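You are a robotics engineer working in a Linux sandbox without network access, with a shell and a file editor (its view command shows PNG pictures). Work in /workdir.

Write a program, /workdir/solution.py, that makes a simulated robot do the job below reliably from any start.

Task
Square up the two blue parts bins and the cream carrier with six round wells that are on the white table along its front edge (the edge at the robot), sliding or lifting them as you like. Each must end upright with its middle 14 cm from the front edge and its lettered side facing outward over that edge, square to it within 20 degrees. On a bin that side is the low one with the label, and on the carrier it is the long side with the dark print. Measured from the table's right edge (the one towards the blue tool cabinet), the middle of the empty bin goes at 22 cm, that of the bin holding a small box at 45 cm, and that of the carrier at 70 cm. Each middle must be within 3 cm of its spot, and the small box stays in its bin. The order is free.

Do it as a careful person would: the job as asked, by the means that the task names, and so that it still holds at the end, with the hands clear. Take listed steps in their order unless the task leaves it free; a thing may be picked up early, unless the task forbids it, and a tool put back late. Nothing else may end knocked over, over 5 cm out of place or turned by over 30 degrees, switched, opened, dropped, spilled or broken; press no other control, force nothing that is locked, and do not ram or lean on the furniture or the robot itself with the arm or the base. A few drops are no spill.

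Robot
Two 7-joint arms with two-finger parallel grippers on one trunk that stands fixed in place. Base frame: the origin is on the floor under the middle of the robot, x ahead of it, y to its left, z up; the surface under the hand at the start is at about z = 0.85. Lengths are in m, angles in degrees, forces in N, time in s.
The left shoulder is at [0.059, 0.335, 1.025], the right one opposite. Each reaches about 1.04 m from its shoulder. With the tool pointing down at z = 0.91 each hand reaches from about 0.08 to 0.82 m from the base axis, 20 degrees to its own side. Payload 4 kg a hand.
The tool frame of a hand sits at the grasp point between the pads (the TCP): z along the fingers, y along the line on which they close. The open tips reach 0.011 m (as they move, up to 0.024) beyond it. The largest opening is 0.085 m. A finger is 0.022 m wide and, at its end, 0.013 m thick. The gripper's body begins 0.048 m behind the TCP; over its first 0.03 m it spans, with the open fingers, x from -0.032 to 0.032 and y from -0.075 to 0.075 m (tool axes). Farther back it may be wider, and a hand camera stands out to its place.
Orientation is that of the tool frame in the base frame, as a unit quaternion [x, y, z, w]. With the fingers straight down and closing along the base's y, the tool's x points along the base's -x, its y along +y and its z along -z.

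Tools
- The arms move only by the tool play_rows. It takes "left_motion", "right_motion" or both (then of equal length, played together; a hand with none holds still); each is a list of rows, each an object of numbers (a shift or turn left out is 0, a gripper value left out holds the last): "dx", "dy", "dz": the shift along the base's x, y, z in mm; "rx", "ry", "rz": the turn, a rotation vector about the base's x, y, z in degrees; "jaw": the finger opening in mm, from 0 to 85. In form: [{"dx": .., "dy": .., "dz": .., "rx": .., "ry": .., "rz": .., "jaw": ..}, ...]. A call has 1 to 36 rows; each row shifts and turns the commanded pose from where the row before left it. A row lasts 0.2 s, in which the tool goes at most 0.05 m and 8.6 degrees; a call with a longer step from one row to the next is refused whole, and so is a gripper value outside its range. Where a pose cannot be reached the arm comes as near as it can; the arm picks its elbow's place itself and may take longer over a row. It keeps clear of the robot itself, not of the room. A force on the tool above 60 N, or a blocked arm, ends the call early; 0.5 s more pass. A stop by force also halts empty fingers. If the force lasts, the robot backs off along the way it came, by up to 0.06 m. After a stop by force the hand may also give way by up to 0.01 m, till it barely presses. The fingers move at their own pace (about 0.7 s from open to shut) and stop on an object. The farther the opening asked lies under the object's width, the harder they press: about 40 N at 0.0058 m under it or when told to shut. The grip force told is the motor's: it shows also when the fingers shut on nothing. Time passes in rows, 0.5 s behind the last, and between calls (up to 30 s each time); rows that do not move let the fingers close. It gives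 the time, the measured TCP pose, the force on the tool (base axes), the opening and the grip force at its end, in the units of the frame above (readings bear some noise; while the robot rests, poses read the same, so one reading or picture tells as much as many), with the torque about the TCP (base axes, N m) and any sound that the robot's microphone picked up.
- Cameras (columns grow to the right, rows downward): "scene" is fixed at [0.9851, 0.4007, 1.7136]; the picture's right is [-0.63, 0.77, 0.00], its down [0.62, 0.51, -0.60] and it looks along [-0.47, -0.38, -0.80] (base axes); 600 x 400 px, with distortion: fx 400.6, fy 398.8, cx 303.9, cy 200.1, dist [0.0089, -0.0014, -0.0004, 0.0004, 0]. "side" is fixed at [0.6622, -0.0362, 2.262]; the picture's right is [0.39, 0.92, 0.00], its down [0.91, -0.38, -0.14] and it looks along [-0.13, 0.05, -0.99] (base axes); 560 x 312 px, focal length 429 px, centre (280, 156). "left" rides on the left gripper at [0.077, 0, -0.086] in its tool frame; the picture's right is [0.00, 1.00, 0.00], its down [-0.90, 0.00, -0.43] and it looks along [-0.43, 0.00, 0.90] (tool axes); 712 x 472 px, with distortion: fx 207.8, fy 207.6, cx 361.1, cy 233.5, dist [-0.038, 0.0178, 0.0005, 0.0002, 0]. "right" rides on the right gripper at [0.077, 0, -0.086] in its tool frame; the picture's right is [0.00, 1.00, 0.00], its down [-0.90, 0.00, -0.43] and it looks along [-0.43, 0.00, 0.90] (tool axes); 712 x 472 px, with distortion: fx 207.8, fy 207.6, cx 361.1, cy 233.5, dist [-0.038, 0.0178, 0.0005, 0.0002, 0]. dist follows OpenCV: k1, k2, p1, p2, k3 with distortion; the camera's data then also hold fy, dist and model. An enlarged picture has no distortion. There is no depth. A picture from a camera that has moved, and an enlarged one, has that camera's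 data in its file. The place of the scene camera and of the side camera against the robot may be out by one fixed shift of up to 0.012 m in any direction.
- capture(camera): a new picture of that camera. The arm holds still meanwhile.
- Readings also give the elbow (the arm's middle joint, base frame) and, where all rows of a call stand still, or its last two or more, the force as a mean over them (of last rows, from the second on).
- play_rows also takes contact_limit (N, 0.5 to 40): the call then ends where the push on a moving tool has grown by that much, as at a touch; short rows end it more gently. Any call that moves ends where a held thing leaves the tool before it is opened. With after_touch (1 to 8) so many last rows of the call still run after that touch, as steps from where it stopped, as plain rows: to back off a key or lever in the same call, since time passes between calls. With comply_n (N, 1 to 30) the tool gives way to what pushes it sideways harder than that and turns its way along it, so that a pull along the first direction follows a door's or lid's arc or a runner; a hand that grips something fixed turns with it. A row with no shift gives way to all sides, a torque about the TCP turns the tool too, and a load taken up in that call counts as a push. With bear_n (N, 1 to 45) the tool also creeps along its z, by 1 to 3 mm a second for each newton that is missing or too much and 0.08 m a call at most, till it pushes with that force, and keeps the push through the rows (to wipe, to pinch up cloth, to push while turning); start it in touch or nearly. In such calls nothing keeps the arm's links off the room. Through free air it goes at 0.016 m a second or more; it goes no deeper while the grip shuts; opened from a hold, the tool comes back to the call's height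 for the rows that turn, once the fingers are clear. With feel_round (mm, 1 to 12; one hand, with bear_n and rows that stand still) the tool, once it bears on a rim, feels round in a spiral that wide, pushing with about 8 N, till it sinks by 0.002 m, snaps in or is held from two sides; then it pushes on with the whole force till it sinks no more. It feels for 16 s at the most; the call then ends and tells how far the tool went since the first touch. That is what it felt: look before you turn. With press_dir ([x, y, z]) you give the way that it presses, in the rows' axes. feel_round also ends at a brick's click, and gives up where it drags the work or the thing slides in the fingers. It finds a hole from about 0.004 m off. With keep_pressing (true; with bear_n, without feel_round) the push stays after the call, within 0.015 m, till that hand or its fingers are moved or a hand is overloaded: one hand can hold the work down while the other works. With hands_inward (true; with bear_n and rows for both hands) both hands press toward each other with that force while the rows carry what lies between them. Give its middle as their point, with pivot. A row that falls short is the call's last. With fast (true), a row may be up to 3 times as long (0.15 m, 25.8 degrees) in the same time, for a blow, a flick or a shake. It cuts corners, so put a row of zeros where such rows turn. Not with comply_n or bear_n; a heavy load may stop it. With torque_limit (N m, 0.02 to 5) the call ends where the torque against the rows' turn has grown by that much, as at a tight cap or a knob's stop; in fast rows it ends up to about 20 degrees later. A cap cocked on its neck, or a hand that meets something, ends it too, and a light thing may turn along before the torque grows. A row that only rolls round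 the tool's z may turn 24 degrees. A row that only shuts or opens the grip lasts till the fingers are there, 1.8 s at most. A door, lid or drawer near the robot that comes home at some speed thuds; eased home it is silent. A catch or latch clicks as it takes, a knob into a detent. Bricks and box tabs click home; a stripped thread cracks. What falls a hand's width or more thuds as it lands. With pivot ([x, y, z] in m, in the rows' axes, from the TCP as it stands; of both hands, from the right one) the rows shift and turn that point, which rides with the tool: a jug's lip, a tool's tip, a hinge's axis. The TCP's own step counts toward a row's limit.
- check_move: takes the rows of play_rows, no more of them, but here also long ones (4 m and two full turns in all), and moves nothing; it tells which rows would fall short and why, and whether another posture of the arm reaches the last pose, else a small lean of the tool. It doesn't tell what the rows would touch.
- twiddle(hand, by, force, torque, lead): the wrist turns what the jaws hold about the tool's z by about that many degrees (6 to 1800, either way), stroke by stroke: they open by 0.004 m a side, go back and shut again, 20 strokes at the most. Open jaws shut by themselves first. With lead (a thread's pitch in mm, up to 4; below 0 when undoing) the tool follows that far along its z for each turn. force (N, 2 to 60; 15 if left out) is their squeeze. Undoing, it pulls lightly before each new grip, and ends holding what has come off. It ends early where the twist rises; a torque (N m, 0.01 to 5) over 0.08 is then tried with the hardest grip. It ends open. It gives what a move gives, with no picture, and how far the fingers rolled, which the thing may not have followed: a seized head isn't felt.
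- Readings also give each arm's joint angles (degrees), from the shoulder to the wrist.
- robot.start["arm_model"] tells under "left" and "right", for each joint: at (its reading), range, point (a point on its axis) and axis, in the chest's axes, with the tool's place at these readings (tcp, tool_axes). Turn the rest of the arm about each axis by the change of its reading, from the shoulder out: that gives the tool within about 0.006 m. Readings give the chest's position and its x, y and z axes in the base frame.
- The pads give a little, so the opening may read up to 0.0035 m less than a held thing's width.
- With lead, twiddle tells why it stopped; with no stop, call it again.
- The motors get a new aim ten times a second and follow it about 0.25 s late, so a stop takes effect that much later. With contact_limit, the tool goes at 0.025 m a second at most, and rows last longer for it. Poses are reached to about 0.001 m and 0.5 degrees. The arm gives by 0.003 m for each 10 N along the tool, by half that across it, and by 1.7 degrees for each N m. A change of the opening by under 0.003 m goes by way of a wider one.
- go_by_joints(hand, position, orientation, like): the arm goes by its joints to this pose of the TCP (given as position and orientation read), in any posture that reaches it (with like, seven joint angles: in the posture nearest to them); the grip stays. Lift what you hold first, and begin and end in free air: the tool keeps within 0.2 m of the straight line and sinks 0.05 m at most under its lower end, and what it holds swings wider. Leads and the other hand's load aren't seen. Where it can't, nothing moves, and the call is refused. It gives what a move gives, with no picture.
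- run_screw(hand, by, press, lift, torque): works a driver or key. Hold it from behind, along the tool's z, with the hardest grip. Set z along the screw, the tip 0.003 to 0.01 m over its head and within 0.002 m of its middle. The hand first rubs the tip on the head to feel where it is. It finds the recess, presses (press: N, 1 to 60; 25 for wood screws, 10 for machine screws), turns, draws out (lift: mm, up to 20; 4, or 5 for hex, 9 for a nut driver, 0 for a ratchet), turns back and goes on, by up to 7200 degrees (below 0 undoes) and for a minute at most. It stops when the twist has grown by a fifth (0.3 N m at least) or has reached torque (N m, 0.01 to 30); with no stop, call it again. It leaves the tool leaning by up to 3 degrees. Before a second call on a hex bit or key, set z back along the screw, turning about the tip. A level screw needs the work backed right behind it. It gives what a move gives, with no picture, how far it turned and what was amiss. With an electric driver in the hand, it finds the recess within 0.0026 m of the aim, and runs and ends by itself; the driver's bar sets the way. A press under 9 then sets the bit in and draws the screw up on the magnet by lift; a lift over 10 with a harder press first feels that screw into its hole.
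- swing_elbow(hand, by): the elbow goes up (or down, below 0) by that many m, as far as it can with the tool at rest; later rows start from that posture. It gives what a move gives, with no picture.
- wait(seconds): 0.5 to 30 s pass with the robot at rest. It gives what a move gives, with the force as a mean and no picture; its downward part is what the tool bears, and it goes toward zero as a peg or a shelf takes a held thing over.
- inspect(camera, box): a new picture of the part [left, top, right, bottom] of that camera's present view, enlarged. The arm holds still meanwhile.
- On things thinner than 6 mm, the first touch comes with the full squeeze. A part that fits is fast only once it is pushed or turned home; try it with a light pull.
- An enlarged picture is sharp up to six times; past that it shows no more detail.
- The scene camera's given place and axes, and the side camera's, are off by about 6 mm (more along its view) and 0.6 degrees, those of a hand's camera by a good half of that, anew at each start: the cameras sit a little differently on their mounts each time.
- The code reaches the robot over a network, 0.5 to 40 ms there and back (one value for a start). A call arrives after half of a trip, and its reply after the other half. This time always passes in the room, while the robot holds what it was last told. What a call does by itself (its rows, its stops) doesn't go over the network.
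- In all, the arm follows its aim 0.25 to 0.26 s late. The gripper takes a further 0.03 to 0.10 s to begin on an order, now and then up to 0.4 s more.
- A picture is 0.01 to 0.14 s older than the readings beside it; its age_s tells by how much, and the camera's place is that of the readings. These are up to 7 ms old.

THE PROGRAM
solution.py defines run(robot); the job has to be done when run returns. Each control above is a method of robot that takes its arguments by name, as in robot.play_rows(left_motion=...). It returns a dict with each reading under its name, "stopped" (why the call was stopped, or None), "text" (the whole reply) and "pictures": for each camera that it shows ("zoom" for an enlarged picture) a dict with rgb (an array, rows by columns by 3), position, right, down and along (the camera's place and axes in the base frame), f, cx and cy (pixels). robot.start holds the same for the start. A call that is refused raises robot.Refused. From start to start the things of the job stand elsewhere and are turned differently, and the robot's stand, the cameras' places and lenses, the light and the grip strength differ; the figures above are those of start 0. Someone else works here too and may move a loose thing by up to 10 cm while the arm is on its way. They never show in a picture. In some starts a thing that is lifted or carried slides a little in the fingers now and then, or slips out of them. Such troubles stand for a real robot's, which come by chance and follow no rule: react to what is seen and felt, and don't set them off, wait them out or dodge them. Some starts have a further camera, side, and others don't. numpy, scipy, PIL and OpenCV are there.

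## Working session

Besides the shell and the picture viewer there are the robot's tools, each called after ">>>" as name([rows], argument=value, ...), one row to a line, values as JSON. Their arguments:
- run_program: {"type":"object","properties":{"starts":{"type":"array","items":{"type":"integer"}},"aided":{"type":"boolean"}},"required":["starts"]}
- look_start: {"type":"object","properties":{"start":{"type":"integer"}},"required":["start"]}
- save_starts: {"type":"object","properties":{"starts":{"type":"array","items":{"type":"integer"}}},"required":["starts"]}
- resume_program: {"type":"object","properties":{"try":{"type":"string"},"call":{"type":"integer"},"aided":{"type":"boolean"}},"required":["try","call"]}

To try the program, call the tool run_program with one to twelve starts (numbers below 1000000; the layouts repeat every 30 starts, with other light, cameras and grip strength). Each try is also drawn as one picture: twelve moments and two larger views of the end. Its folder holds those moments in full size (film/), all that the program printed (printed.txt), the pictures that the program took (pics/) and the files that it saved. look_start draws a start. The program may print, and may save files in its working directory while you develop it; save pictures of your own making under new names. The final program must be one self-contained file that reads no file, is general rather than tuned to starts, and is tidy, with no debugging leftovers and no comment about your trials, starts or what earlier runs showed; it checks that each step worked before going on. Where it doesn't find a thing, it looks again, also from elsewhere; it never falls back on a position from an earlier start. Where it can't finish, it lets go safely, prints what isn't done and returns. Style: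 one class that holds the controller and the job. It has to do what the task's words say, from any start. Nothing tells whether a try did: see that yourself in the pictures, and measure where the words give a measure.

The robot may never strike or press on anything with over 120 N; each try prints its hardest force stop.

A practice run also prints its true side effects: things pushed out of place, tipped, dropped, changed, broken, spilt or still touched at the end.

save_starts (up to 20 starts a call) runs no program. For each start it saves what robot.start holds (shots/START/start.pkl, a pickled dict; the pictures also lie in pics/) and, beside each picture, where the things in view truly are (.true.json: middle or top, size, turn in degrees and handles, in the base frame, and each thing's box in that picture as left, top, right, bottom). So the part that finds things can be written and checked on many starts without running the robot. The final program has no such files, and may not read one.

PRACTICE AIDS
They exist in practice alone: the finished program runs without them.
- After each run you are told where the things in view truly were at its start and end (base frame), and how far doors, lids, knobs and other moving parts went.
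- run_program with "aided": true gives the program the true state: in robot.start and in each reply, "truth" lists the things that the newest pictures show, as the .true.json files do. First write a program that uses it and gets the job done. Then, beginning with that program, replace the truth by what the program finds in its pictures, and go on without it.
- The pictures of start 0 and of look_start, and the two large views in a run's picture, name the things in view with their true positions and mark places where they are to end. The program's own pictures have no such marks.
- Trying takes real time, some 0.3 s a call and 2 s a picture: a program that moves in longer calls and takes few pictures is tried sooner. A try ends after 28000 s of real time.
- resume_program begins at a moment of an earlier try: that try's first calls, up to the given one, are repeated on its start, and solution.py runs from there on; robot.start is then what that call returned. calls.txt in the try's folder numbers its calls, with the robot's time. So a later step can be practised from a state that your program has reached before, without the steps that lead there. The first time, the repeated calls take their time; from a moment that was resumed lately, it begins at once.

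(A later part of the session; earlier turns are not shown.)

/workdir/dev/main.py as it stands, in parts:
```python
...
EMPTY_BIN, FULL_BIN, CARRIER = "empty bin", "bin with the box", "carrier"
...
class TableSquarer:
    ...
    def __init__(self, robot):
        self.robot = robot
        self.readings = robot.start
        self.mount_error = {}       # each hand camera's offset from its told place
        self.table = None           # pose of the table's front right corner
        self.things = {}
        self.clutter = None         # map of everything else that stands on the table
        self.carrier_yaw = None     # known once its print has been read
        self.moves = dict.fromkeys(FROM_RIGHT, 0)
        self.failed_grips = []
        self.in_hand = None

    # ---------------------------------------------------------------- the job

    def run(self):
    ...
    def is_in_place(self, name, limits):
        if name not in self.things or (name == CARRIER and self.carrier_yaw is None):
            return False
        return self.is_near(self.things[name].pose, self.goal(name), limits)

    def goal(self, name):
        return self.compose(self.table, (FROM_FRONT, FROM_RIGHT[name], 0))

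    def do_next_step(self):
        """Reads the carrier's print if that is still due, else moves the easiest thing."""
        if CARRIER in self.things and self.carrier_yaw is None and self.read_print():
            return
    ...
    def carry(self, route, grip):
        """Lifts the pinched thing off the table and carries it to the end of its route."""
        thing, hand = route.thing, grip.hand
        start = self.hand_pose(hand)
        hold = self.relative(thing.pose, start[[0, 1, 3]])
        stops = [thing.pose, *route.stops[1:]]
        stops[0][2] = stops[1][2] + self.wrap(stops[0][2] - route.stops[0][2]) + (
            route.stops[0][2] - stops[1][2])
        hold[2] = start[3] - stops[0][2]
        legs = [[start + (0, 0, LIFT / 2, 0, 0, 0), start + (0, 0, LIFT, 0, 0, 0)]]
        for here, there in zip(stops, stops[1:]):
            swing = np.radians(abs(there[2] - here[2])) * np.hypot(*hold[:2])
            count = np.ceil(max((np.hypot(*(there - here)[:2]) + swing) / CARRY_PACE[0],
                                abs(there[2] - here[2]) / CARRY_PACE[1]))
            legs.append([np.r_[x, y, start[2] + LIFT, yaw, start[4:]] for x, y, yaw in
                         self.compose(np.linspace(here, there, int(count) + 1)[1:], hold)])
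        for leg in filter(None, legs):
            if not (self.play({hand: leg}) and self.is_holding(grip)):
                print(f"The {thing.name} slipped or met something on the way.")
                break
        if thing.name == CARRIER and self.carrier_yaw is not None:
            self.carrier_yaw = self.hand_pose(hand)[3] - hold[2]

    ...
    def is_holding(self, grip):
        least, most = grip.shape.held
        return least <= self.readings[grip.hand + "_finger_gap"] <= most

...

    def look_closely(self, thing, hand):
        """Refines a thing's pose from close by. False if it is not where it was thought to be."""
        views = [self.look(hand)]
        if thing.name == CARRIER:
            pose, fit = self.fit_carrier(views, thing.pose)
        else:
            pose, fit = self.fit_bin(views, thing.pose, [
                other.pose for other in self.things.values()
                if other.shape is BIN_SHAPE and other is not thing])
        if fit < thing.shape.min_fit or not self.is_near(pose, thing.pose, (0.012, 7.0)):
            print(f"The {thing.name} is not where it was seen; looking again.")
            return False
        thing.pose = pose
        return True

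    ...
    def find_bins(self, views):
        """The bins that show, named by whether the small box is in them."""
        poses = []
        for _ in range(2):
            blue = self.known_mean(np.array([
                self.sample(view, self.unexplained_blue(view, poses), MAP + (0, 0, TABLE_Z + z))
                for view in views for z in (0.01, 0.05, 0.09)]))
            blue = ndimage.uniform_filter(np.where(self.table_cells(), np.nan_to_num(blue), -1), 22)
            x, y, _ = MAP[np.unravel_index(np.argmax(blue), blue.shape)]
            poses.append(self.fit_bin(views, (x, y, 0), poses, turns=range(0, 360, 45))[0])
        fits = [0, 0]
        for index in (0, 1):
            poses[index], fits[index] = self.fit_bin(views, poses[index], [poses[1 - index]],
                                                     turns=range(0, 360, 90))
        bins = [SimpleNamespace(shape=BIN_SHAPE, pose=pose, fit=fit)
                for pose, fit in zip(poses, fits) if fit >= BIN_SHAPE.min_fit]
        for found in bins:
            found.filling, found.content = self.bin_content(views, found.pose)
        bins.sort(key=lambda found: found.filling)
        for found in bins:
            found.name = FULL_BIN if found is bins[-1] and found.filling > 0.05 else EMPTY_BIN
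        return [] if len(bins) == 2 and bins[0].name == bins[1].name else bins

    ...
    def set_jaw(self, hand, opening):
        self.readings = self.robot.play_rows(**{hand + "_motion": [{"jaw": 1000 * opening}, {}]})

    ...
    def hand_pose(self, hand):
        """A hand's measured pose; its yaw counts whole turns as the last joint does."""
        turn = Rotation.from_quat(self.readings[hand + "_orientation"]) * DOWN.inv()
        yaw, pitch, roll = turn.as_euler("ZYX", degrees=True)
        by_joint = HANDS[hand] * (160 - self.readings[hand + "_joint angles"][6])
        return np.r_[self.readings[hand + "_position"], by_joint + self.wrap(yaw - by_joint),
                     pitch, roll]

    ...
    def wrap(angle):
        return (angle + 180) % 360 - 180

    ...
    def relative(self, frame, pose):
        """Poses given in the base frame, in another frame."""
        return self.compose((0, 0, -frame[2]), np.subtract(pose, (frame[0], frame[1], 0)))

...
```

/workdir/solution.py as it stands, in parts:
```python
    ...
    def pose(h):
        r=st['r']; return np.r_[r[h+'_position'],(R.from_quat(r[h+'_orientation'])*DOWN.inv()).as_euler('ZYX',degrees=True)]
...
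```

View /workdir/dev/m.png

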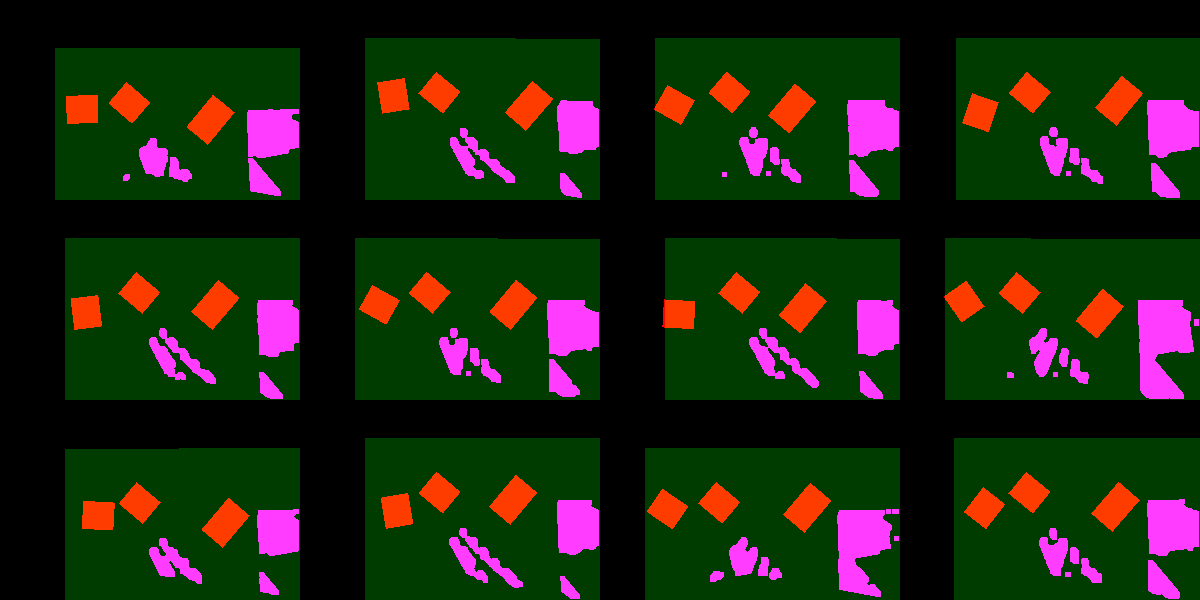

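View /workdir/start0/pics/000_scene.png

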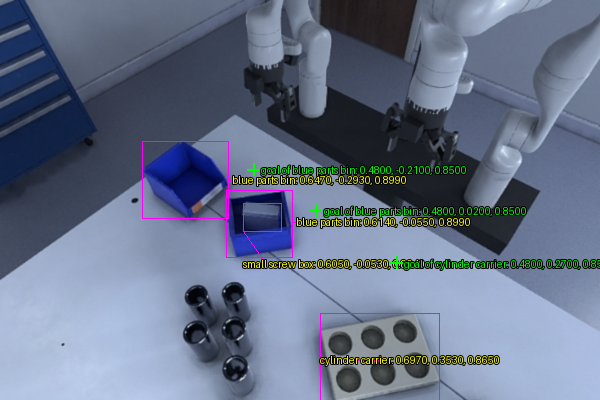

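```bash
cd /workdir; cp solution.py dev/survey.py; python3 - <<'E'
import re
s=open('dev/main.py').read()
s=s.replace('''        stops[0][2] = stops[1][2] + self.wrap(stops[0][2] - route.stops[0][2]) + (
            route.stops[0][2] - stops[1][2])
        hold[2] = start[3] - stops[0][2]
''','')
s=s.replace('''        self.in_hand = None

    # ---''','''        self.in_hand = None
        self.last_view = None

    # ---''',1)
s=s.replace("found.filling > 0.05","found.filling > 0.09")
open('dev/main.py','w').write(s)
E
cat > dev/wrap.py <<'E'


# ---- dev only
import time as _time, pickle as _pickle
class Logged(TableSquarer):
    LOG=[]
    def truth(self, reply):
        o={}
        for t in reply.get('truth') or []:
            if 'centre' not in t: continue
            n={0.14:FULL_BIN,0.138:EMPTY_BIN}.get(t['size'][0]) if 'parts bin' in t['name'] else CARRIER if 'carrier' in t['name'] else None
            if n: o[n]=np.array([*t['centre'][:2],t['yaw']+90])
        return o
    def err(self,thing):
        T=getattr(self,'T',{})
        if thing.name not in T: return ''
        return np.round(np.r_[(thing.pose-T[thing.name])[:2]*1000,self.wrap(thing.pose[2]-T[thing.name][2])],1)
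    def look(self,hand):
        cap=self.robot.capture
        class P:
            def __init__(s,r): s.r=r
            def __getattr__(s,k): return getattr(s.r,k)
            def capture(s,**k):
                r=cap(**k); self.T={**getattr(self,'T',{}),**self.truth(r)}
                self.LOG.append((hand,r,self.readings,dict(self.mount_error),{n:t.pose.copy() for n,t in self.things.items()}))
                return r
        rb=self.robot; self.robot=P(rb)
        try: return super().look(hand)
        finally: self.robot=rb
    def survey(self):
        t=_time.process_time(); super().survey()
        print('survey t=%.0f cpu %.1f'%(self.readings['time'],_time.process_time()-t),*[f"{n[:5]} {np.round(self.relative(self.table,t.pose),3)} e{self.err(t)} f{t.fit:.2f} |" for n,t in self.things.items()])
    def fit_bin(self,views,*a,**k):
        r=super().fit_bin(views,*a,**k); self.lastfit=r; return r
    def fit_carrier(self,views,*a,**k):
        r=super().fit_carrier(views,*a,**k); self.lastfit=r; return r
    def look_closely(self,thing,hand):
        b=thing.pose.copy(); ok=super().look_closely(thing,hand)
        print('  close',thing.name[:5],ok,'d',np.round((self.lastfit[0]-b)*[1000,1000,1],1),'fit %.2f'%self.lastfit[1],'e',self.err(thing),'pic',len(self.LOG)); return ok
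    def ink_on_front(self,*a):
        r=super().ink_on_front(*a); print('  ink %.3f'%r); return r
    def relocate(self,route,grip):
        print('move',route.thing.name[:5],grip.hand,'hold',np.round(grip.hold,3),'pitch',grip.pitch,'gcost %.2f rcost %.2f'%(grip.cost,route.cost),np.round(route.stops,2).tolist())
        super().relocate(route,grip)
    def play(self,paths,jaw=None,**g):
        ok=super().play(paths,jaw,**g)
        if not ok: print('  STOP',self.readings['stopped'],{h:np.round(self.hand_pose(h),3) for h in paths})
        if self.in_hand:
            h=self.in_hand.hand
            print('    gap %.4f'%self.readings[h+'_finger_gap'],'F',self.readings[h+'_force'],'T',self.readings[h+'_ft_torque'],'z %.3f'%self.readings[h+'_position'][2], 'sound' in self.readings and self.readings['sound'] or '')
        return ok
    def can_follow(self,hand,path):
        ok=super().can_follow(hand,path)
        if not ok: print('  cannot follow',hand,np.round(path[0],2),np.round(path[-1],2))
        return ok
def run(robot):
    np.set_printoptions(suppress=True,linewidth=200)
    c=Logged(robot); c.LOG=[]
    try: c.run()
    finally:
        _pickle.dump(c.LOG,open('log.pkl','wb'))
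        print('time',c.readings['time'])
E
cat > dev/mk.sh <<'E'
#!/bin/bash
cd /workdir; cat dev/main.py dev/wrap.py > solution.py
E
chmod +x dev/mk.sh; dev/mk.sh; python3 -c "import solution"
```

```text
(no output)
```

>>> run_program(starts=[0], aided=true)

```text
start 0: the program ran to its end; ended at 164 s after 91 calls; force stops 0; side effects: none; picture: runs/007_start0/film.png
truly, at the start (base frame, m): blue parts bin middle [0.614, -0.055, 0.899], turned -40.0 degrees; white table top [1.052, 0.258, 0.85], turned -90.0 degrees; blue parts bin middle [0.647, -0.293, 0.899], turned -178.0 degrees; cylinder carrier middle [0.697, 0.353, 0.865], turned -40.0 degrees; small screw box middle [0.605, -0.053, 0.894], turned -58.0 degrees
truly, at the end (base frame, m): blue parts bin middle [0.477, 0.02, 0.899], turned -90.0 degrees; white table top [1.052, 0.258, 0.85], turned -90.0 degrees; blue parts bin middle [0.481, -0.204, 0.899], turned -90.0 degrees; cylinder carrier middle [0.48, 0.274, 0.865], turned -93.0 degrees
truly, parts that move: emergency stop button slides from 0 (shut) to 5 (open) mm: 0 at the start, 0 to 0 on the way, 0 at the end; loose front film margin turns from -100 (shut) to 100 (open) degrees: 0.1 at the start, 0.1 to 0.1 on the way, 0.1 at the end; loose back film margin turns from -100 (shut) to 100 (open) degrees: -0 at the start, -0 to -0 on the way, -0 at the end
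 -1.   0.8] f0.81 | carri [ 0.313  0.839 49.95 ] e[ 0.  -3.7 -0.9] f1.00 |
move carri left hold [ 0.  0. 90.] pitch 0 gcost 0.50 rcost 0.24 [[0.65, 0.41, 50.1], [0.65, 0.41, 50.1], [0.65, 0.41, 50.1], [0.48, 0.27, 0.15]]
  close carri True d [3.  4.5 1. ] fit 1.00 e [3.  0.8 0.1] pic 21
    gap 0.0563 F [-0.1, -0.7, -0.2] T [-0.01, 0.03, 0.0] z 1.010 
    gap 0.0563 F [0.0, 0.1, -0.2] T [0.01, 0.02, 0.02] z 0.884 
  close carri True d [-1.1 -1.9  2.5] fit 0.91 e [-0.1 -2.1  2.6] pic 22
    gap 0.0268 F [0.2, -0.4, -7.1] T [-0.03, 0.0, 0.03] z 0.899 
    gap 0.0268 F [-0.8, -0.2, -7.0] T [0.02, -0.03, -0.03] z 0.900 
    gap 0.0268 F [0.3, 0.5, -7.0] T [0.02, -0.06, 0.04] z 0.902 
  STOP stopped in row 6 (left hand): the force on the tool changed by as much as was asked; the commanded pose now lies on the row's line, as far along as the tool got {'left': array([ 0.48 ,  0.273,  0.884, 87.083, -0.162,  0.004])}
survey t=120 cpu 2.8 empty [  0.305   0.135 271.35 ] e[-2.5  1.  -0.5] f0.94 | bin w [0.137 0.446 0.6  ] e[-1.5 -1.5  0.8] f0.81 | carri [ 0.141  0.699 -3.15 ] e[-1.  -2.4  0. ] f1.00 |
move empty right hold [   0.005   -0.066 -540.   ] pitch 0 gcost 0.30 rcost 0.26 [[0.64, -0.29, 271.5], [0.64, -0.29, 271.5], [0.64, -0.29, 271.5], [0.48, -0.21, 360.15]]
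  close empty True d [0.5 0.  0. ] fit 0.89 e [-2.   1.  -0.5] pic 27
    gap 0.0276 F [-0.3, 0.9, -0.5] T [0.0, 0.01, 0.01] z 1.010 
    gap 0.0276 F [-0.2, -0.3, -0.2] T [0.03, 0.03, 0.01] z 0.938 
  close empty True d [-1.5  0.   0. ] fit 0.75 e [-2.5  1.  -0.5] pic 28
    gap 0.0028 F [0.1, -0.7, -2.2] T [-0.03, 0.13, 0.03] z 0.955 
    gap 0.0028 F [-0.3, -0.8, -2.3] T [0.02, 0.07, 0.0] z 0.954 
    gap 0.0028 F [0.4, -0.7, -1.2] T [-0.09, 0.03, -0.01] z 0.953 
  STOP stopped in row 5 (right hand): the force on the tool changed by as much as was asked; the commanded pose now lies on the row's line, as far along as the tool got {'right': array([   0.485,   -0.272,    0.938, -180.229,    0.229,   -0.   ])}
survey t=159 cpu 3.1 empty [ 0.14   0.223 -0.15 ] e[-2.5  0.   0. ] f0.83 | bin w [0.138 0.446 0.225] e[-1.  -1.   0.4] f0.80 | carri [ 0.142  0.699 -3.25 ] e[-0.5 -2.1 -0.1] f1.00 |
Done: the bin with the box is 13.8 cm from the front edge and 44.6 cm from the right edge, turned 0.2 deg.
Done: the empty bin is 14.0 cm from the front edge and 22.3 cm from the right edge, turned -0.2 deg.
Done: the carrier is 14.2 cm from the front edge and 69.9 cm from the right edge, turned -3.2 deg.
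time 164.1
```

```bash
cd /workdir; cat runs/007_start0/printed.txt | head -30; cat runs/007_start0/calls.txt | cut -c1-150 | head -100
```

```text
survey t=3 cpu 8.3 empty [  0.306   0.135 271.35 ] e[-2.   1.  -0.5] f0.93 | bin w [ 0.273  0.371 49.1  ] e[-2.5 -1.  -0.8] f0.87 | carri [ 0.359  0.777 50.25 ] e[-0.2 -3.   0.4] f1.00 |
  close carri True d [ 0.1 -0.3 -0.6] fit 1.00 e [-0.1 -3.2 -0.2] pic 5
  ink 0.287
survey t=21 cpu 4.0 empty [  0.305   0.135 271.35 ] e[-2.5  1.5 -0.5] f0.92 | bin w [ 0.273  0.371 49.85 ] e[-2.5 -1.   0. ] f0.87 | carri [ 0.36   0.777 50.05 ] e[ 0.  -2.4  0.2] f1.00 |
move bin w left hold [  0.045   0.066 180.   ] pitch 0 gcost 0.85 rcost 0.18 [[0.61, -0.06, 50.0], [0.48, 0.02, 0.15], [0.48, 0.02, 0.15], [0.48, 0.02, 0.15]]
  close bin w True d [ 2.5  4.5 -1.1] fit 0.80 e [ 0.   3.5 -1.1] pic 10
    gap 0.0280 F [-0.5, -0.3, 0.1] T [0.0, 0.01, -0.03] z 1.010 
    gap 0.0280 F [-0.4, 0.3, 0.3] T [0.01, 0.0, 0.01] z 0.938 
  close bin w True d [-1.  0.  0.] fit 0.68 e [-1.   3.5 -0.1] pic 11
    gap 0.0027 F [-0.3, 0.4, -2.8] T [0.2, 0.08, -0.01] z 0.954 
    gap 0.0027 F [0.6, 0.1, -2.7] T [0.18, -0.1, 0.02] z 0.954 
survey t=58 cpu 3.7 empty [  0.306   0.135 271.35 ] e[-2.   1.  -0.5] f0.93 | bin w [0.137 0.446 0.225] e[-1.5 -1.   0.4] f0.81 | carri [ 0.359  0.777 50.2  ] e[-0.4 -3.1  0.3] f1.00 |
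move carri left hold [ 0.  0. 90.] pitch 0 gcost 0.47 rcost 0.25 [[0.7, 0.35, 50.35], [0.7, 0.35, 50.35], [0.7, 0.35, 50.35], [0.48, 0.27, 0.15]]
  close carri True d [ 3.   5.2 -1.4] fit 1.00 e [ 2.6  2.1 -1. ] pic 16
    gap 0.0566 F [-0.3, 0.6, -0.1] T [0.02, 0.01, -0.04] z 1.010 
  STOP stopped in row 11 (left hand): the force on the tool changed by as much as was asked; the commanded pose now lies on the row's line, as far along as the tool got {'left': array([  0.7  ,   0.356,   0.899, 139.141,   0.497,  -0.307])}
    gap 0.0566 F [-0.1, -0.6, 2.7] T [0.0, 0.02, 0.02] z 0.899 
The fingers could not get round the carrier.
survey t=85 cpu 3.0 empty [  0.306   0.135 270.6  ] e[-2.   1.  -1.2] f0.93 | bin w [0.137 0.446 0.6  ] e[-1.5 -1.   0.8] f0.81 | carri [ 0.313  0.839 49.95 ] e[ 0.  -3.7 -0.9] f1.00 |
move carri left hold [ 0.  0. 90.] pitch 0 gcost 0.50 rcost 0.24 [[0.65, 0.41, 50.1], [0.65, 0.41, 50.1], [0.65, 0.41, 50.1], [0.48, 0.27, 0.15]]
  close carri True d [3.  4.5 1. ] fit 1.00 e [3.  0.8 0.1] pic 21
    gap 0.0563 F [-0.1, -0.7, -0.2] T [-0.01, 0.03, 0.0] z 1.010 
    gap 0.0563 F [0.0, 0.1, -0.2] T [0.01, 0.02, 0.02] z 0.884 
  close carri True d [-1.1 -1.9  2.5] fit 0.91 e [-0.1 -2.1  2.6] pic 22
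    gap 0.0268 F [0.2, -0.4, -7.1] T [-0.03, 0.0, 0.03] z 0.899 
    gap 0.0268 F [-0.8, -0.2, -7.0] T [0.02, -0.03, -0.03] z 0.900 
    gap 0.0268 F [0.3, 0.5, -7.0] T [0.02, -0.06, 0.04] z 0.902 
  STOP stopped in row 6 (left hand): the force on the tool changed by as much as was asked; the commanded pose now lies on the row's line, as far along as the tool got {'left': array([ 0.48 ,  0.273,  0.884, 87.083, -0.162,  0.004])}
survey t=120 cpu 2.8 empty [  0.305   0.135 271.35 ] e[-2.5  1.  -0.5] f0.94 | bin w [0.137 0.446 0.6  ] e[-1.5 -1.5  0.8] f0.81 | carri [ 0.141  0.699 -3.15 ] e[-1.  -2.4  0. ] f1.00 |
move empty right hold [   0.005   -0.066 -540.   ] pitch 0 gcost 0.30 rcost 0.26 [[0.64, -0.29, 271.5], [0.64, -0.29, 271.5], [0.64, -0.29, 271.5], [0.48, -0.21, 360.15]]
1 1.6 s play_rows
2 1.6 s capture
3 1.8 s capture
4 3.4 s play_rows
5 3.4 s capture
6 3.5 s capture
7 14.8 s play_rows
8 14.9 s check_move
9 16.8 s play_rows
10 16.8 s capture
11 16.9 s inspect
12 19.0 s play_rows
13 19.1 s capture
14 19.1 s capture
15 20.8 s play_rows
16 20.8 s capture
17 20.9 s capture
18 28.2 s play_rows
19 28.2 s check_move
20 34.5 s play_rows
21 34.5 s capture
22 35.6 s play_rows
23 39.3 s play_rows
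24 40.6 s play_rows
25 40.6 s capture
26 41.9 s play_rows
27 46.4 s play_rows
28 47.9 s play_rows
29 49.1 s play_rows
30 51.2 s play_rows
31 56.3 s play_rows
32 56.3 s capture
33 56.5 s capture
34 58.0 s play_rows
35 58.1 s capture
36 58.1 s capture
37 64.7 s play_rows
38 64.7 s check_move
39 68.8 s play_rows
40 68.8 s capture
41 69.9 s play_rows
42 75.5 s play_rows
43 76.4 s play_rows
44 79.2 s play_rows
45 83.3 s play_rows
46 83.3 s capture
47 83.4 s capture
48 85.0 s play_rows
49 85.0 s capture
50 85.1 s capture
51 90.8 s play_rows
52 90.8 s check_move
53 95.0 s play_rows
54 95.0 s capture
55 96.0 s play_rows
56 101.7 s play_rows
57 103.1 s play_rows
58 103.1 s capture
59 104.3 s play_rows
60 105.3 s play_rows
61 109.8 s play_rows
62 111.7 s play_rows
63 113.0 s play_rows
64 115.9 s play_rows
65 118.6 s play_rows
66 118.6 s capture
67 118.7 s capture
68 120.3 s play_rows
69 120.3 s capture
70 120.4 s capture
71 125.9 s play_rows
72 125.9 s check_move
73 133.3 s play_rows
74 133.3 s capture
75 134.3 s play_rows
76 137.9 s play_rows
77 139.2 s play_rows
78 139.2 s capture
79 140.5 s play_rows
80 141.4 s play_rows
81 146.9 s play_rows
82 148.9 s play_rows
83 150.1 s play_rows
84 152.0 s play_rows
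85 157.1 s play_rows
86 157.2 s capture
87 157.2 s capture
88 158.8 s play_rows
89 158.9 s capture
90 159.0 s capture
91 164.1 s play_rows
```

View /workdir/runs/007_start0/film.png

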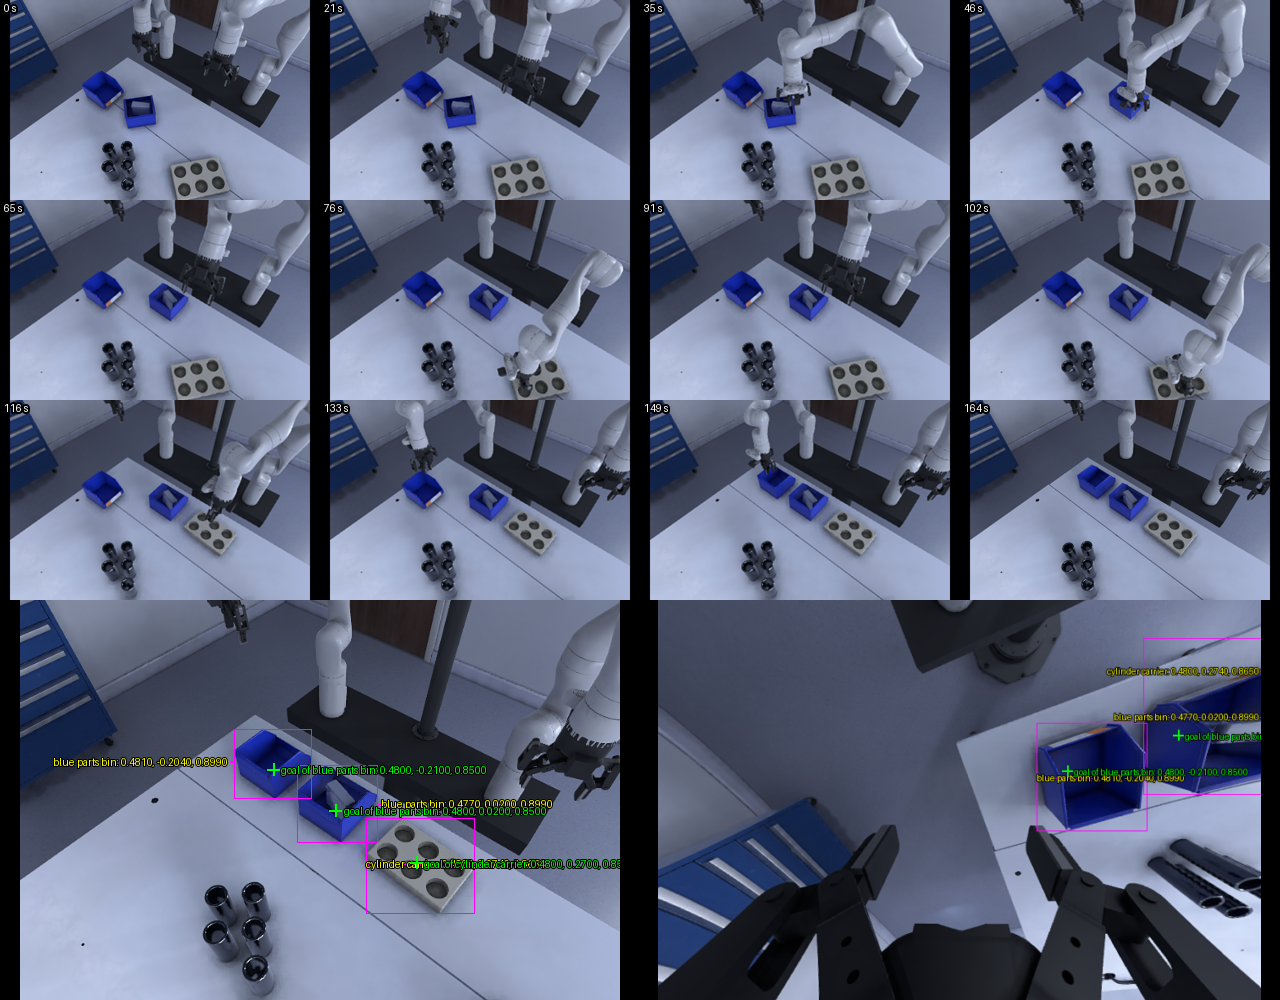

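```bash
cd /workdir; python3 - <<'E'
s=open('dev/main.py').read()
s=s.replace('''            return False
        self.set_jaw(hand, 0.0)
        if not self.is_holding(grip):
            print(f"The fingers missed the {thing.name}.")
            return False
        return self.look_closely(thing, hand)
''','''            return False
        if not self.look_closely(thing, hand, refine=False):
            return False
        self.set_jaw(hand, 0.0)
        if not self.is_holding(grip):
            print(f"The fingers missed the {thing.name}.")
            return False
        return True
''')
s=s.replace('''    def look_closely(self, thing, hand):
        """Refines a thing's pose from close by. False if it is not where it was thought to be."""''','''    def look_closely(self, thing, hand, refine=True):
        """Checks a thing's pose from close by. False if it is not where it was thought to be."""''')
s=s.replace('''        thing.pose = pose
        return True''','''        if refine:
            thing.pose = pose
        return True''')
open('dev/main.py','w').write(s)
s=open('dev/wrap.py').read()
s=s.replace("def look_closely(self,thing,hand):","def look_closely(self,thing,hand,**k):").replace("super().look_closely(thing,hand)","super().look_closely(thing,hand,**k)")
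# keep the tool's reply short: the log goes to a file
s=s.replace("class Logged(TableSquarer):","_F=[]\ndef _p(*a): _F.append(' '.join(map(str,a)))\n_print=print\ndef print(*a): _p(*a); _print(*a) if isinstance(a[0],str) and a[0][:1].isupper() else None\nclass Logged(TableSquarer):")
s=s.replace("        print('time',c.readings['time'])","        print('time',c.readings['time']); open('dev.txt','w').write('\\n'.join(_F)+'\\n'); _F.clear()")
s=s.replace("_print=print","import builtins as _b; _print=_b.print")
open('dev/wrap.py','w').write(s)
E
dev/mk.sh; python3 -c "import solution"
```

```text
(no output)
```

>>> run_program(starts=[1,2,3,4,5,6,7,8,9,10], aided=true)

```text
start 1: the program ran to its end; ended at 157 s after 93 calls; force stops 0; side effects: none; picture: runs/008_start1/film.png
truly, at the start (base frame, m): blue parts bin middle [0.564, -0.005, 0.899], turned -40.0 degrees; white table top [1.003, 0.307, 0.85], turned -90.0 degrees; blue parts bin middle [0.582, -0.236, 0.899], turned -80.0 degrees; cylinder carrier middle [0.626, 0.444, 0.865], turned -40.0 degrees; small screw box middle [0.555, -0.003, 0.894], turned -58.0 degrees; black cylinder middle [0.76, 0.117, 0.909], turned 21.0 degrees
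truly, at the end (base frame, m): blue parts bin middle [0.428, 0.075, 0.899], turned -90.0 degrees; white table top [1.003, 0.307, 0.85], turned -90.0 degrees; blue parts bin middle [0.429, -0.158, 0.899], turned -90.0 degrees; cylinder carrier middle [0.428, 0.322, 0.865], turned -90.0 degrees; small screw box middle [0.424, 0.083, 0.894], turned -109.0 degrees; emergency stop button middle [0.637, 0.736, 0.995], slid to 0.0 (shut 0.0, open 0.005)
truly, parts that move: emergency stop button slides from 0 (shut) to 5 (open) mm: 0 at the start, 0 to 0 on the way, 0 at the end; loose back film margin turns from -100 (shut) to 100 (open) degrees: -0 at the start, -0 to -0 on the way, -0 at the end; loose front film margin turns from -100 (shut) to 100 (open) degrees: 0.1 at the start, 0.1 to 0.1 on the way, 0.1 at the end
The empty bin is not where it was seen; looking again.
Done: the bin with the box is 13.7 cm from the front edge and 45.4 cm from the right edge, turned 0.2 deg.
Done: the empty bin is 13.7 cm from the front edge and 22.0 cm from the right edge, turned -0.6 deg.
Done: the carrier is 13.8 cm from the front edge and 70.0 cm from the right edge, turned 0.0 deg.

start 2: the program ran to its end; ended at 154 s after 92 calls; force stops 0; side effects: none; picture: runs/008_start2/film.png
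truly, at the start (base frame, m): blue parts bin middle [0.564, -0.055, 0.899], turned -40.0 degrees; white table top [1.003, 0.257, 0.85], turned -90.0 degrees; blue parts bin middle [0.627, -0.307, 0.899], turned -29.0 degrees; cylinder carrier middle [0.622, 0.366, 0.865], turned -40.0 degrees; small screw box middle [0.555, -0.053, 0.894], turned -58.0 degrees; black cylinder middle [0.76, 0.067, 0.909], turned 21.0 degrees
truly, at the end (base frame, m): blue parts bin middle [0.425, 0.025, 0.899], turned -91.0 degrees; white table top [1.003, 0.257, 0.85], turned -90.0 degrees; blue parts bin middle [0.425, -0.207, 0.899], turned -91.0 degrees; cylinder carrier middle [0.431, 0.271, 0.865], turned -90.0 degrees; emergency stop button middle [0.637, 0.686, 0.995], slid to 0.0 (shut 0.0, open 0.005)
truly, parts that move: emergency stop button slides from 0 (shut) to 5 (open) mm: 0 at the start, 0 to 0 on the way, 0 at the end; loose back film margin turns from -100 (shut) to 100 (open) degrees: -0 at the start, -0 to -0 on the way, -0 at the end; loose front film margin turns from -100 (shut) to 100 (open) degrees: 0.1 at the start, 0.1 to 0.1 on the way, 0.1 at the end
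The bin with the box is not where it was seen; looking again.
Done: the bin with the box is 13.6 cm from the front edge and 45.4 cm from the right edge, turned -0.8 deg.
Done: the empty bin is 13.7 cm from the front edge and 22.2 cm from the right edge, turned -0.8 deg.
Done: the carrier is 14.0 cm from the front edge and 69.8 cm from the right edge, turned 0.3 deg.

start 3: the program ran to its end; ended at 134 s after 78 calls; force stops 0; side effects: none; picture: runs/008_start3/film.png
truly, at the start (base frame, m): blue parts bin middle [0.564, -0.005, 0.899], turned -40.0 degrees; white table top [1.003, 0.307, 0.85], turned -90.0 degrees; blue parts bin middle [0.671, -0.309, 0.899], turned 177.0 degrees; cylinder carrier middle [0.639, 0.314, 0.865], turned -40.0 degrees; small screw box middle [0.555, -0.003, 0.894], turned -58.0 degrees; black cylinder middle [0.76, 0.117, 0.909], turned 21.0 degrees; black cylinder middle [0.81, 0.17, 0.909], turned -16.0 degrees; black cylinder middle [0.859, 0.224, 0.909], turned -53.0 degrees; black cylinder middle [0.811, 0.064, 0.909], turned 58.0 degrees
truly, at the end (base frame, m): blue parts bin middle [0.43, 0.07, 0.899], turned -90.0 degrees; white table top [1.003, 0.307, 0.85], turned -90.0 degrees; blue parts bin middle [0.428, -0.157, 0.899], turned -90.0 degrees; cylinder carrier middle [0.43, 0.32, 0.865], turned -90.0 degrees; small screw box middle [0.426, 0.078, 0.894], turned -108.0 degrees; emergency stop button middle [0.637, 0.736, 0.995], slid to 0.0 (shut 0.0, open 0.005)
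truly, parts that move: loose back film margin turns from -100 (shut) to 100 (open) degrees: -0 at the start, -0 to -0 on the way, -0 at the end; emergency stop button slides from 0 (shut) to 5 (open) mm: 0 at the start, 0 to 0 on the way, 0 at the end
Done: the bin with the box is 14.0 cm from the front edge and 44.8 cm from the right edge, turned 0.2 deg.
Done: the empty bin is 13.7 cm from the front edge and 22.1 cm from the right edge, turned 0.2 deg.
Done: the carrier is 14.0 cm from the front edge and 69.7 cm from the right edge, turned -0.2 deg.

start 4: the program ran to its end; ended at 164 s after 93 calls; force stops 0; side effects: none; picture: runs/008_start4/film.png
truly, at the start (base frame, m): blue parts bin middle [0.564, -0.105, 0.899], turned -40.0 degrees; white table top [1.003, 0.207, 0.85], turned -90.0 degrees; blue parts bin middle [0.607, -0.384, 0.899], turned 125.0 degrees; cylinder carrier middle [0.664, 0.297, 0.865], turned -40.0 degrees; small screw box middle [0.555, -0.103, 0.894], turned -58.0 degrees; black cylinder middle [0.76, 0.017, 0.909], turned 21.0 degrees; black cylinder middle [0.81, 0.07, 0.909], turned -16.0 degrees; black cylinder middle [0.811, -0.036, 0.909], turned 58.0 degrees; black cylinder middle [0.859, 0.124, 0.909], turned -53.0 degrees
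truly, at the end (base frame, m): blue parts bin middle [0.427, -0.022, 0.899], turned -90.0 degrees; white table top [1.003, 0.207, 0.85], turned -90.0 degrees; blue parts bin middle [0.427, -0.257, 0.899], turned -90.0 degrees; cylinder carrier middle [0.429, 0.225, 0.865], turned -90.0 degrees; emergency stop button middle [0.637, 0.636, 0.995], slid to 0.0 (shut 0.0, open 0.005)
truly, parts that move: emergency stop button slides from 0 (shut) to 5 (open) mm: 0 at the start, 0 to 0 on the way, 0 at the end; loose back film margin turns from -100 (shut) to 100 (open) degrees: -0 at the start, -0 to -0 on the way, -0 at the end; loose front film margin turns from -100 (shut) to 100 (open) degrees: 0.1 at the start, 0.1 to 0.1 on the way, 0.1 at the end
The empty bin is not where it was seen; looking again.
Done: the bin with the box is 13.7 cm from the front edge and 45.5 cm from the right edge, turned 0.1 deg.
Done: the empty bin is 13.7 cm from the front edge and 22.1 cm from the right edge, turned 0.4 deg.
Done: the carrier is 14.0 cm from the front edge and 70.0 cm from the right edge, turned -0.3 deg.

start 5: the program ran to its end; ended at 160 s after 83 calls; force stops 0; side effects: none; picture: runs/008_start5/film.png
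truly, at the start (base frame, m): blue parts bin middle [0.614, -0.005, 0.899], turned -40.0 degrees; white table top [1.053, 0.307, 0.85], turned -90.0 degrees; blue parts bin middle [0.675, -0.213, 0.899], turned 177.0 degrees; cylinder carrier middle [0.712, 0.426, 0.865], turned -40.0 degrees; small screw box middle [0.605, -0.003, 0.894], turned -58.0 degrees; black cylinder middle [0.81, 0.117, 0.909], turned 21.0 degrees; black cylinder middle [0.86, 0.17, 0.909], turned -16.0 degrees
truly, at the end (base frame, m): blue parts bin middle [0.479, 0.073, 0.899], turned -90.0 degrees; white table top [1.053, 0.307, 0.85], turned -90.0 degrees; blue parts bin middle [0.482, -0.154, 0.899], turned -90.0 degrees; cylinder carrier middle [0.478, 0.322, 0.865], turned -91.0 degrees; small screw box middle [0.474, 0.081, 0.894], turned -108.0 degrees
truly, parts that move: emergency stop button slides from 0 (shut) to 5 (open) mm: 0 at the start, 0 to 0 on the way, 0 at the end; loose front film margin turns from -100 (shut) to 100 (open) degrees: 0.1 at the start, 0.1 to 0.1 on the way, 0.1 at the end; loose back film margin turns from -100 (shut) to 100 (open) degrees: -0 at the start, -0 to -0 on the way, -0 at the end
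Done: the bin with the box is 13.8 cm from the front edge and 45.0 cm from the right edge, turned 0.3 deg.
Done: the empty bin is 14.1 cm from the front edge and 22.4 cm from the right edge, turned -0.5 deg.
Done: the carrier is 13.7 cm from the front edge and 69.9 cm from the right edge, turned -0.6 deg.

start 6: the program ran to its end; ended at 130 s after 79 calls; force stops 0; side effects: none; picture: runs/008_start6/film.png
truly, at the start (base frame, m): blue parts bin middle [0.564, -0.005, 0.899], turned -40.0 degrees; white table top [1.003, 0.307, 0.85], turned -90.0 degrees; blue parts bin middle [0.656, -0.218, 0.899], turned -80.0 degrees; cylinder carrier middle [0.598, 0.363, 0.865], turned -40.0 degrees; small screw box middle [0.555, -0.003, 0.894], turned -58.0 degrees
truly, at the end (base frame, m): blue parts bin middle [0.428, 0.073, 0.899], turned -90.0 degrees; white table top [1.003, 0.307, 0.85], turned -90.0 degrees; blue parts bin middle [0.425, -0.156, 0.899], turned -90.0 degrees; cylinder carrier middle [0.429, 0.324, 0.865], turned -90.0 degrees; small screw box middle [0.424, 0.082, 0.894], turned -108.0 degrees; emergency stop button middle [0.637, 0.736, 0.995], slid to 0.0 (shut 0.0, open 0.005)
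truly, parts that move: emergency stop button slides from 0 (shut) to 5 (open) mm: 0 at the start, 0 to 0 on the way, 0 at the end; loose back film margin turns from -100 (shut) to 100 (open) degrees: -0 at the start, -0 to -0 on the way, -0 at the end
Done: the bin with the box is 13.7 cm from the front edge and 45.2 cm from the right edge, turned 0.0 deg.
Done: the empty bin is 13.4 cm from the front edge and 22.2 cm from the right edge, turned -0.8 deg.
Done: the carrier is 13.9 cm from the front edge and 70.2 cm from the right edge, turned -0.4 deg.

start 7: the program ran to its end; ended at 220 s after 128 calls; force stops 0; side effects: none; picture: runs/008_start7/film.png
truly, at the start (base frame, m): blue parts bin middle [0.614, -0.105, 0.899], turned -40.0 degrees; white table top [1.052, 0.208, 0.85], turned -90.0 degrees; blue parts bin middle [0.646, -0.366, 0.899], turned -33.0 degrees; cylinder carrier middle [0.638, 0.335, 0.865], turned -40.0 degrees; small screw box middle [0.605, -0.103, 0.894], turned -58.0 degrees; black cylinder middle [0.81, 0.017, 0.909], turned 21.0 degrees
truly, at the end (base frame, m): blue parts bin middle [0.477, -0.025, 0.899], turned -90.0 degrees; white table top [1.052, 0.208, 0.85], turned -90.0 degrees; blue parts bin middle [0.479, -0.257, 0.899], turned -90.0 degrees; cylinder carrier middle [0.475, 0.222, 0.865], turned -89.0 degrees; emergency stop button middle [0.687, 0.636, 0.995], slid to 0.0 (shut 0.0, open 0.005)
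truly, parts that move: emergency stop button slides from 0 (shut) to 5 (open) mm: 0 at the start, 0 to 0 on the way, 0 at the end; loose front film margin turns from -100 (shut) to 100 (open) degrees: 0.1 at the start, 0.1 to 0.1 on the way, 0.1 at the end; loose back film margin turns from -100 (shut) to 100 (open) degrees: -0 at the start, -0 to -0 on the way, -0 at the end
The fingers could not get round the carrier.
The carrier slipped or met something on the way.
The carrier slipped or met something on the way.
Done: the bin with the box is 13.6 cm from the front edge and 45.3 cm from the right edge, turned -0.2 deg.
Done: the empty bin is 13.7 cm from the front edge and 22.1 cm from the right edge, turned -0.2 deg.
Done: the carrier is 13.6 cm from the front edge and 70.0 cm from the right edge, turned 0.5 deg.

start 8: the program ran to its end; ended at 244 s after 137 calls; force stops 0; side effects: none; picture: runs/008_start8/film.png
truly, at the start (base frame, m): blue parts bin middle [0.564, -0.055, 0.899], turned -40.0 degrees; blue parts bin middle [0.641, -0.279, 0.899], turned -129.0 degrees; cylinder carrier middle [0.634, 0.377, 0.865], turned -40.0 degrees; small screw box middle [0.555, -0.053, 0.894], turned -58.0 degrees; black cylinder middle [0.76, 0.067, 0.909], turned 21.0 degrees; black cylinder middle [0.81, 0.12, 0.909], turned -16.0 degrees; black cylinder middle [0.811, 0.014, 0.909], turned 58.0 degrees
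truly, at the end (base frame, m): blue parts bin middle [0.426, 0.02, 0.899], turned -90.0 degrees; white table top [1.002, 0.258, 0.85], turned -90.0 degrees; blue parts bin middle [0.431, -0.21, 0.899], turned -90.0 degrees; cylinder carrier middle [0.426, 0.269, 0.865], turned -90.0 degrees; emergency stop button middle [0.637, 0.686, 0.995], slid to 0.0 (shut 0.0, open 0.005)
truly, parts that move: emergency stop button slides from 0 (shut) to 5 (open) mm: 0 at the start, 0 to 0 on the way, 0 at the end; loose back film margin turns from -100 (shut) to 100 (open) degrees: -0 at the start, -0 to -0 on the way, -0 at the end; loose front film margin turns from -100 (shut) to 100 (open) degrees: 0.1 at the start, 0.1 to 0.1 on the way, 0.1 at the end
The bin with the box is not where it was seen; looking again.
The empty bin is not where it was seen; looking again.
The empty bin is not where it was seen; looking again.
The empty bin is not where it was seen; looking again.
Done: the bin with the box is 13.6 cm from the front edge and 44.9 cm from the right edge, turned 0.7 deg.
Done: the empty bin is 14.0 cm from the front edge and 22.0 cm from the right edge, turned -0.1 deg.
Done: the carrier is 13.6 cm from the front edge and 70.0 cm from the right edge, turned -0.7 deg.

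start 9: the program ran to its end; ended at 161 s after 93 calls; force stops 0; side effects: none; picture: runs/008_start9/film.png
truly, at the start (base frame, m): blue parts bin middle [0.514, -0.055, 0.899], turned -40.0 degrees; white table top [0.953, 0.257, 0.85], turned -90.0 degrees; blue parts bin middle [0.561, -0.277, 0.899], turned -66.0 degrees; cylinder carrier middle [0.562, 0.371, 0.865], turned -40.0 degrees; small screw box middle [0.505, -0.053, 0.894], turned -58.0 degrees; black cylinder middle [0.71, 0.067, 0.909], turned 21.0 degrees; black cylinder middle [0.76, 0.12, 0.909], turned -16.0 degrees; black cylinder middle [0.761, 0.014, 0.909], turned 58.0 degrees; black cylinder middle [0.809, 0.174, 0.909], turned -53.0 degrees
truly, at the end (base frame, m): blue parts bin middle [0.375, 0.023, 0.899], turned -90.0 degrees; white table top [0.953, 0.257, 0.85], turned -90.0 degrees; blue parts bin middle [0.374, -0.208, 0.899], turned -89.0 degrees; cylinder carrier middle [0.377, 0.272, 0.865], turned -90.0 degrees; emergency stop button middle [0.587, 0.686, 0.995], slid to 0.0 (shut 0.0, open 0.005); loose back film margin middle [0.723, 0.651, 1.019], turned to -0.0 degrees (shut -100.0, open 100.0)
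truly, parts that move: emergency stop button slides from 0 (shut) to 5 (open) mm: 0 at the start, 0 to 0 on the way, 0 at the end; loose back film margin turns from -100 (shut) to 100 (open) degrees: -0 at the start, -0 to -0 on the way, -0 at the end; loose front film margin turns from -100 (shut) to 100 (open) degrees: 0.1 at the start, 0.1 to 0.1 on the way, 0.1 at the end
The empty bin is not where it was seen; looking again.
Done: the bin with the box is 13.4 cm from the front edge and 45.0 cm from the right edge, turned -0.2 deg.
Done: the empty bin is 13.2 cm from the front edge and 22.1 cm from the right edge, turned 1.0 deg.
Done: the carrier is 13.7 cm from the front edge and 69.7 cm from the right edge, turned 0.2 deg.

start 10: the program ran to its end; ended at 148 s after 88 calls; force stops 0; side effects: none; picture: runs/008_start10/film.png
truly, at the start (base frame, m): blue parts bin middle [0.564, -0.055, 0.899], turned -40.0 degrees; blue parts bin middle [0.625, -0.33, 0.899], turned -29.0 degrees; cylinder carrier middle [0.642, 0.258, 0.865], turned -40.0 degrees; small screw box middle [0.555, -0.053, 0.894], turned -58.0 degrees; black cylinder middle [0.76, 0.067, 0.909], turned 21.0 degrees
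truly, at the end (base frame, m): blue parts bin middle [0.425, 0.023, 0.899], turned -90.0 degrees; white table top [1.003, 0.257, 0.85], turned -90.0 degrees; blue parts bin middle [0.428, -0.206, 0.899], turned -90.0 degrees; cylinder carrier middle [0.429, 0.272, 0.865], turned -90.0 degrees; emergency stop button middle [0.637, 0.686, 0.995], slid to 0.0 (shut 0.0, open 0.005)
truly, parts that move: emergency stop button slides from 0 (shut) to 5 (open) mm: 0 at the start, 0 to 0 on the way, 0 at the end; loose back film margin turns from -100 (shut) to 100 (open) degrees: -0 at the start, -0 to -0 on the way, -0 at the end
The empty bin is not where it was seen; looking again.
Done: the bin with the box is 13.5 cm from the front edge and 45.1 cm from the right edge, turned 0.0 deg.
Done: the empty bin is 13.6 cm from the front edge and 22.2 cm from the right edge, turned 0.0 deg.
Done: the carrier is 14.0 cm from the front edge and 70.0 cm from the right edge, turned -0.1 deg.
```

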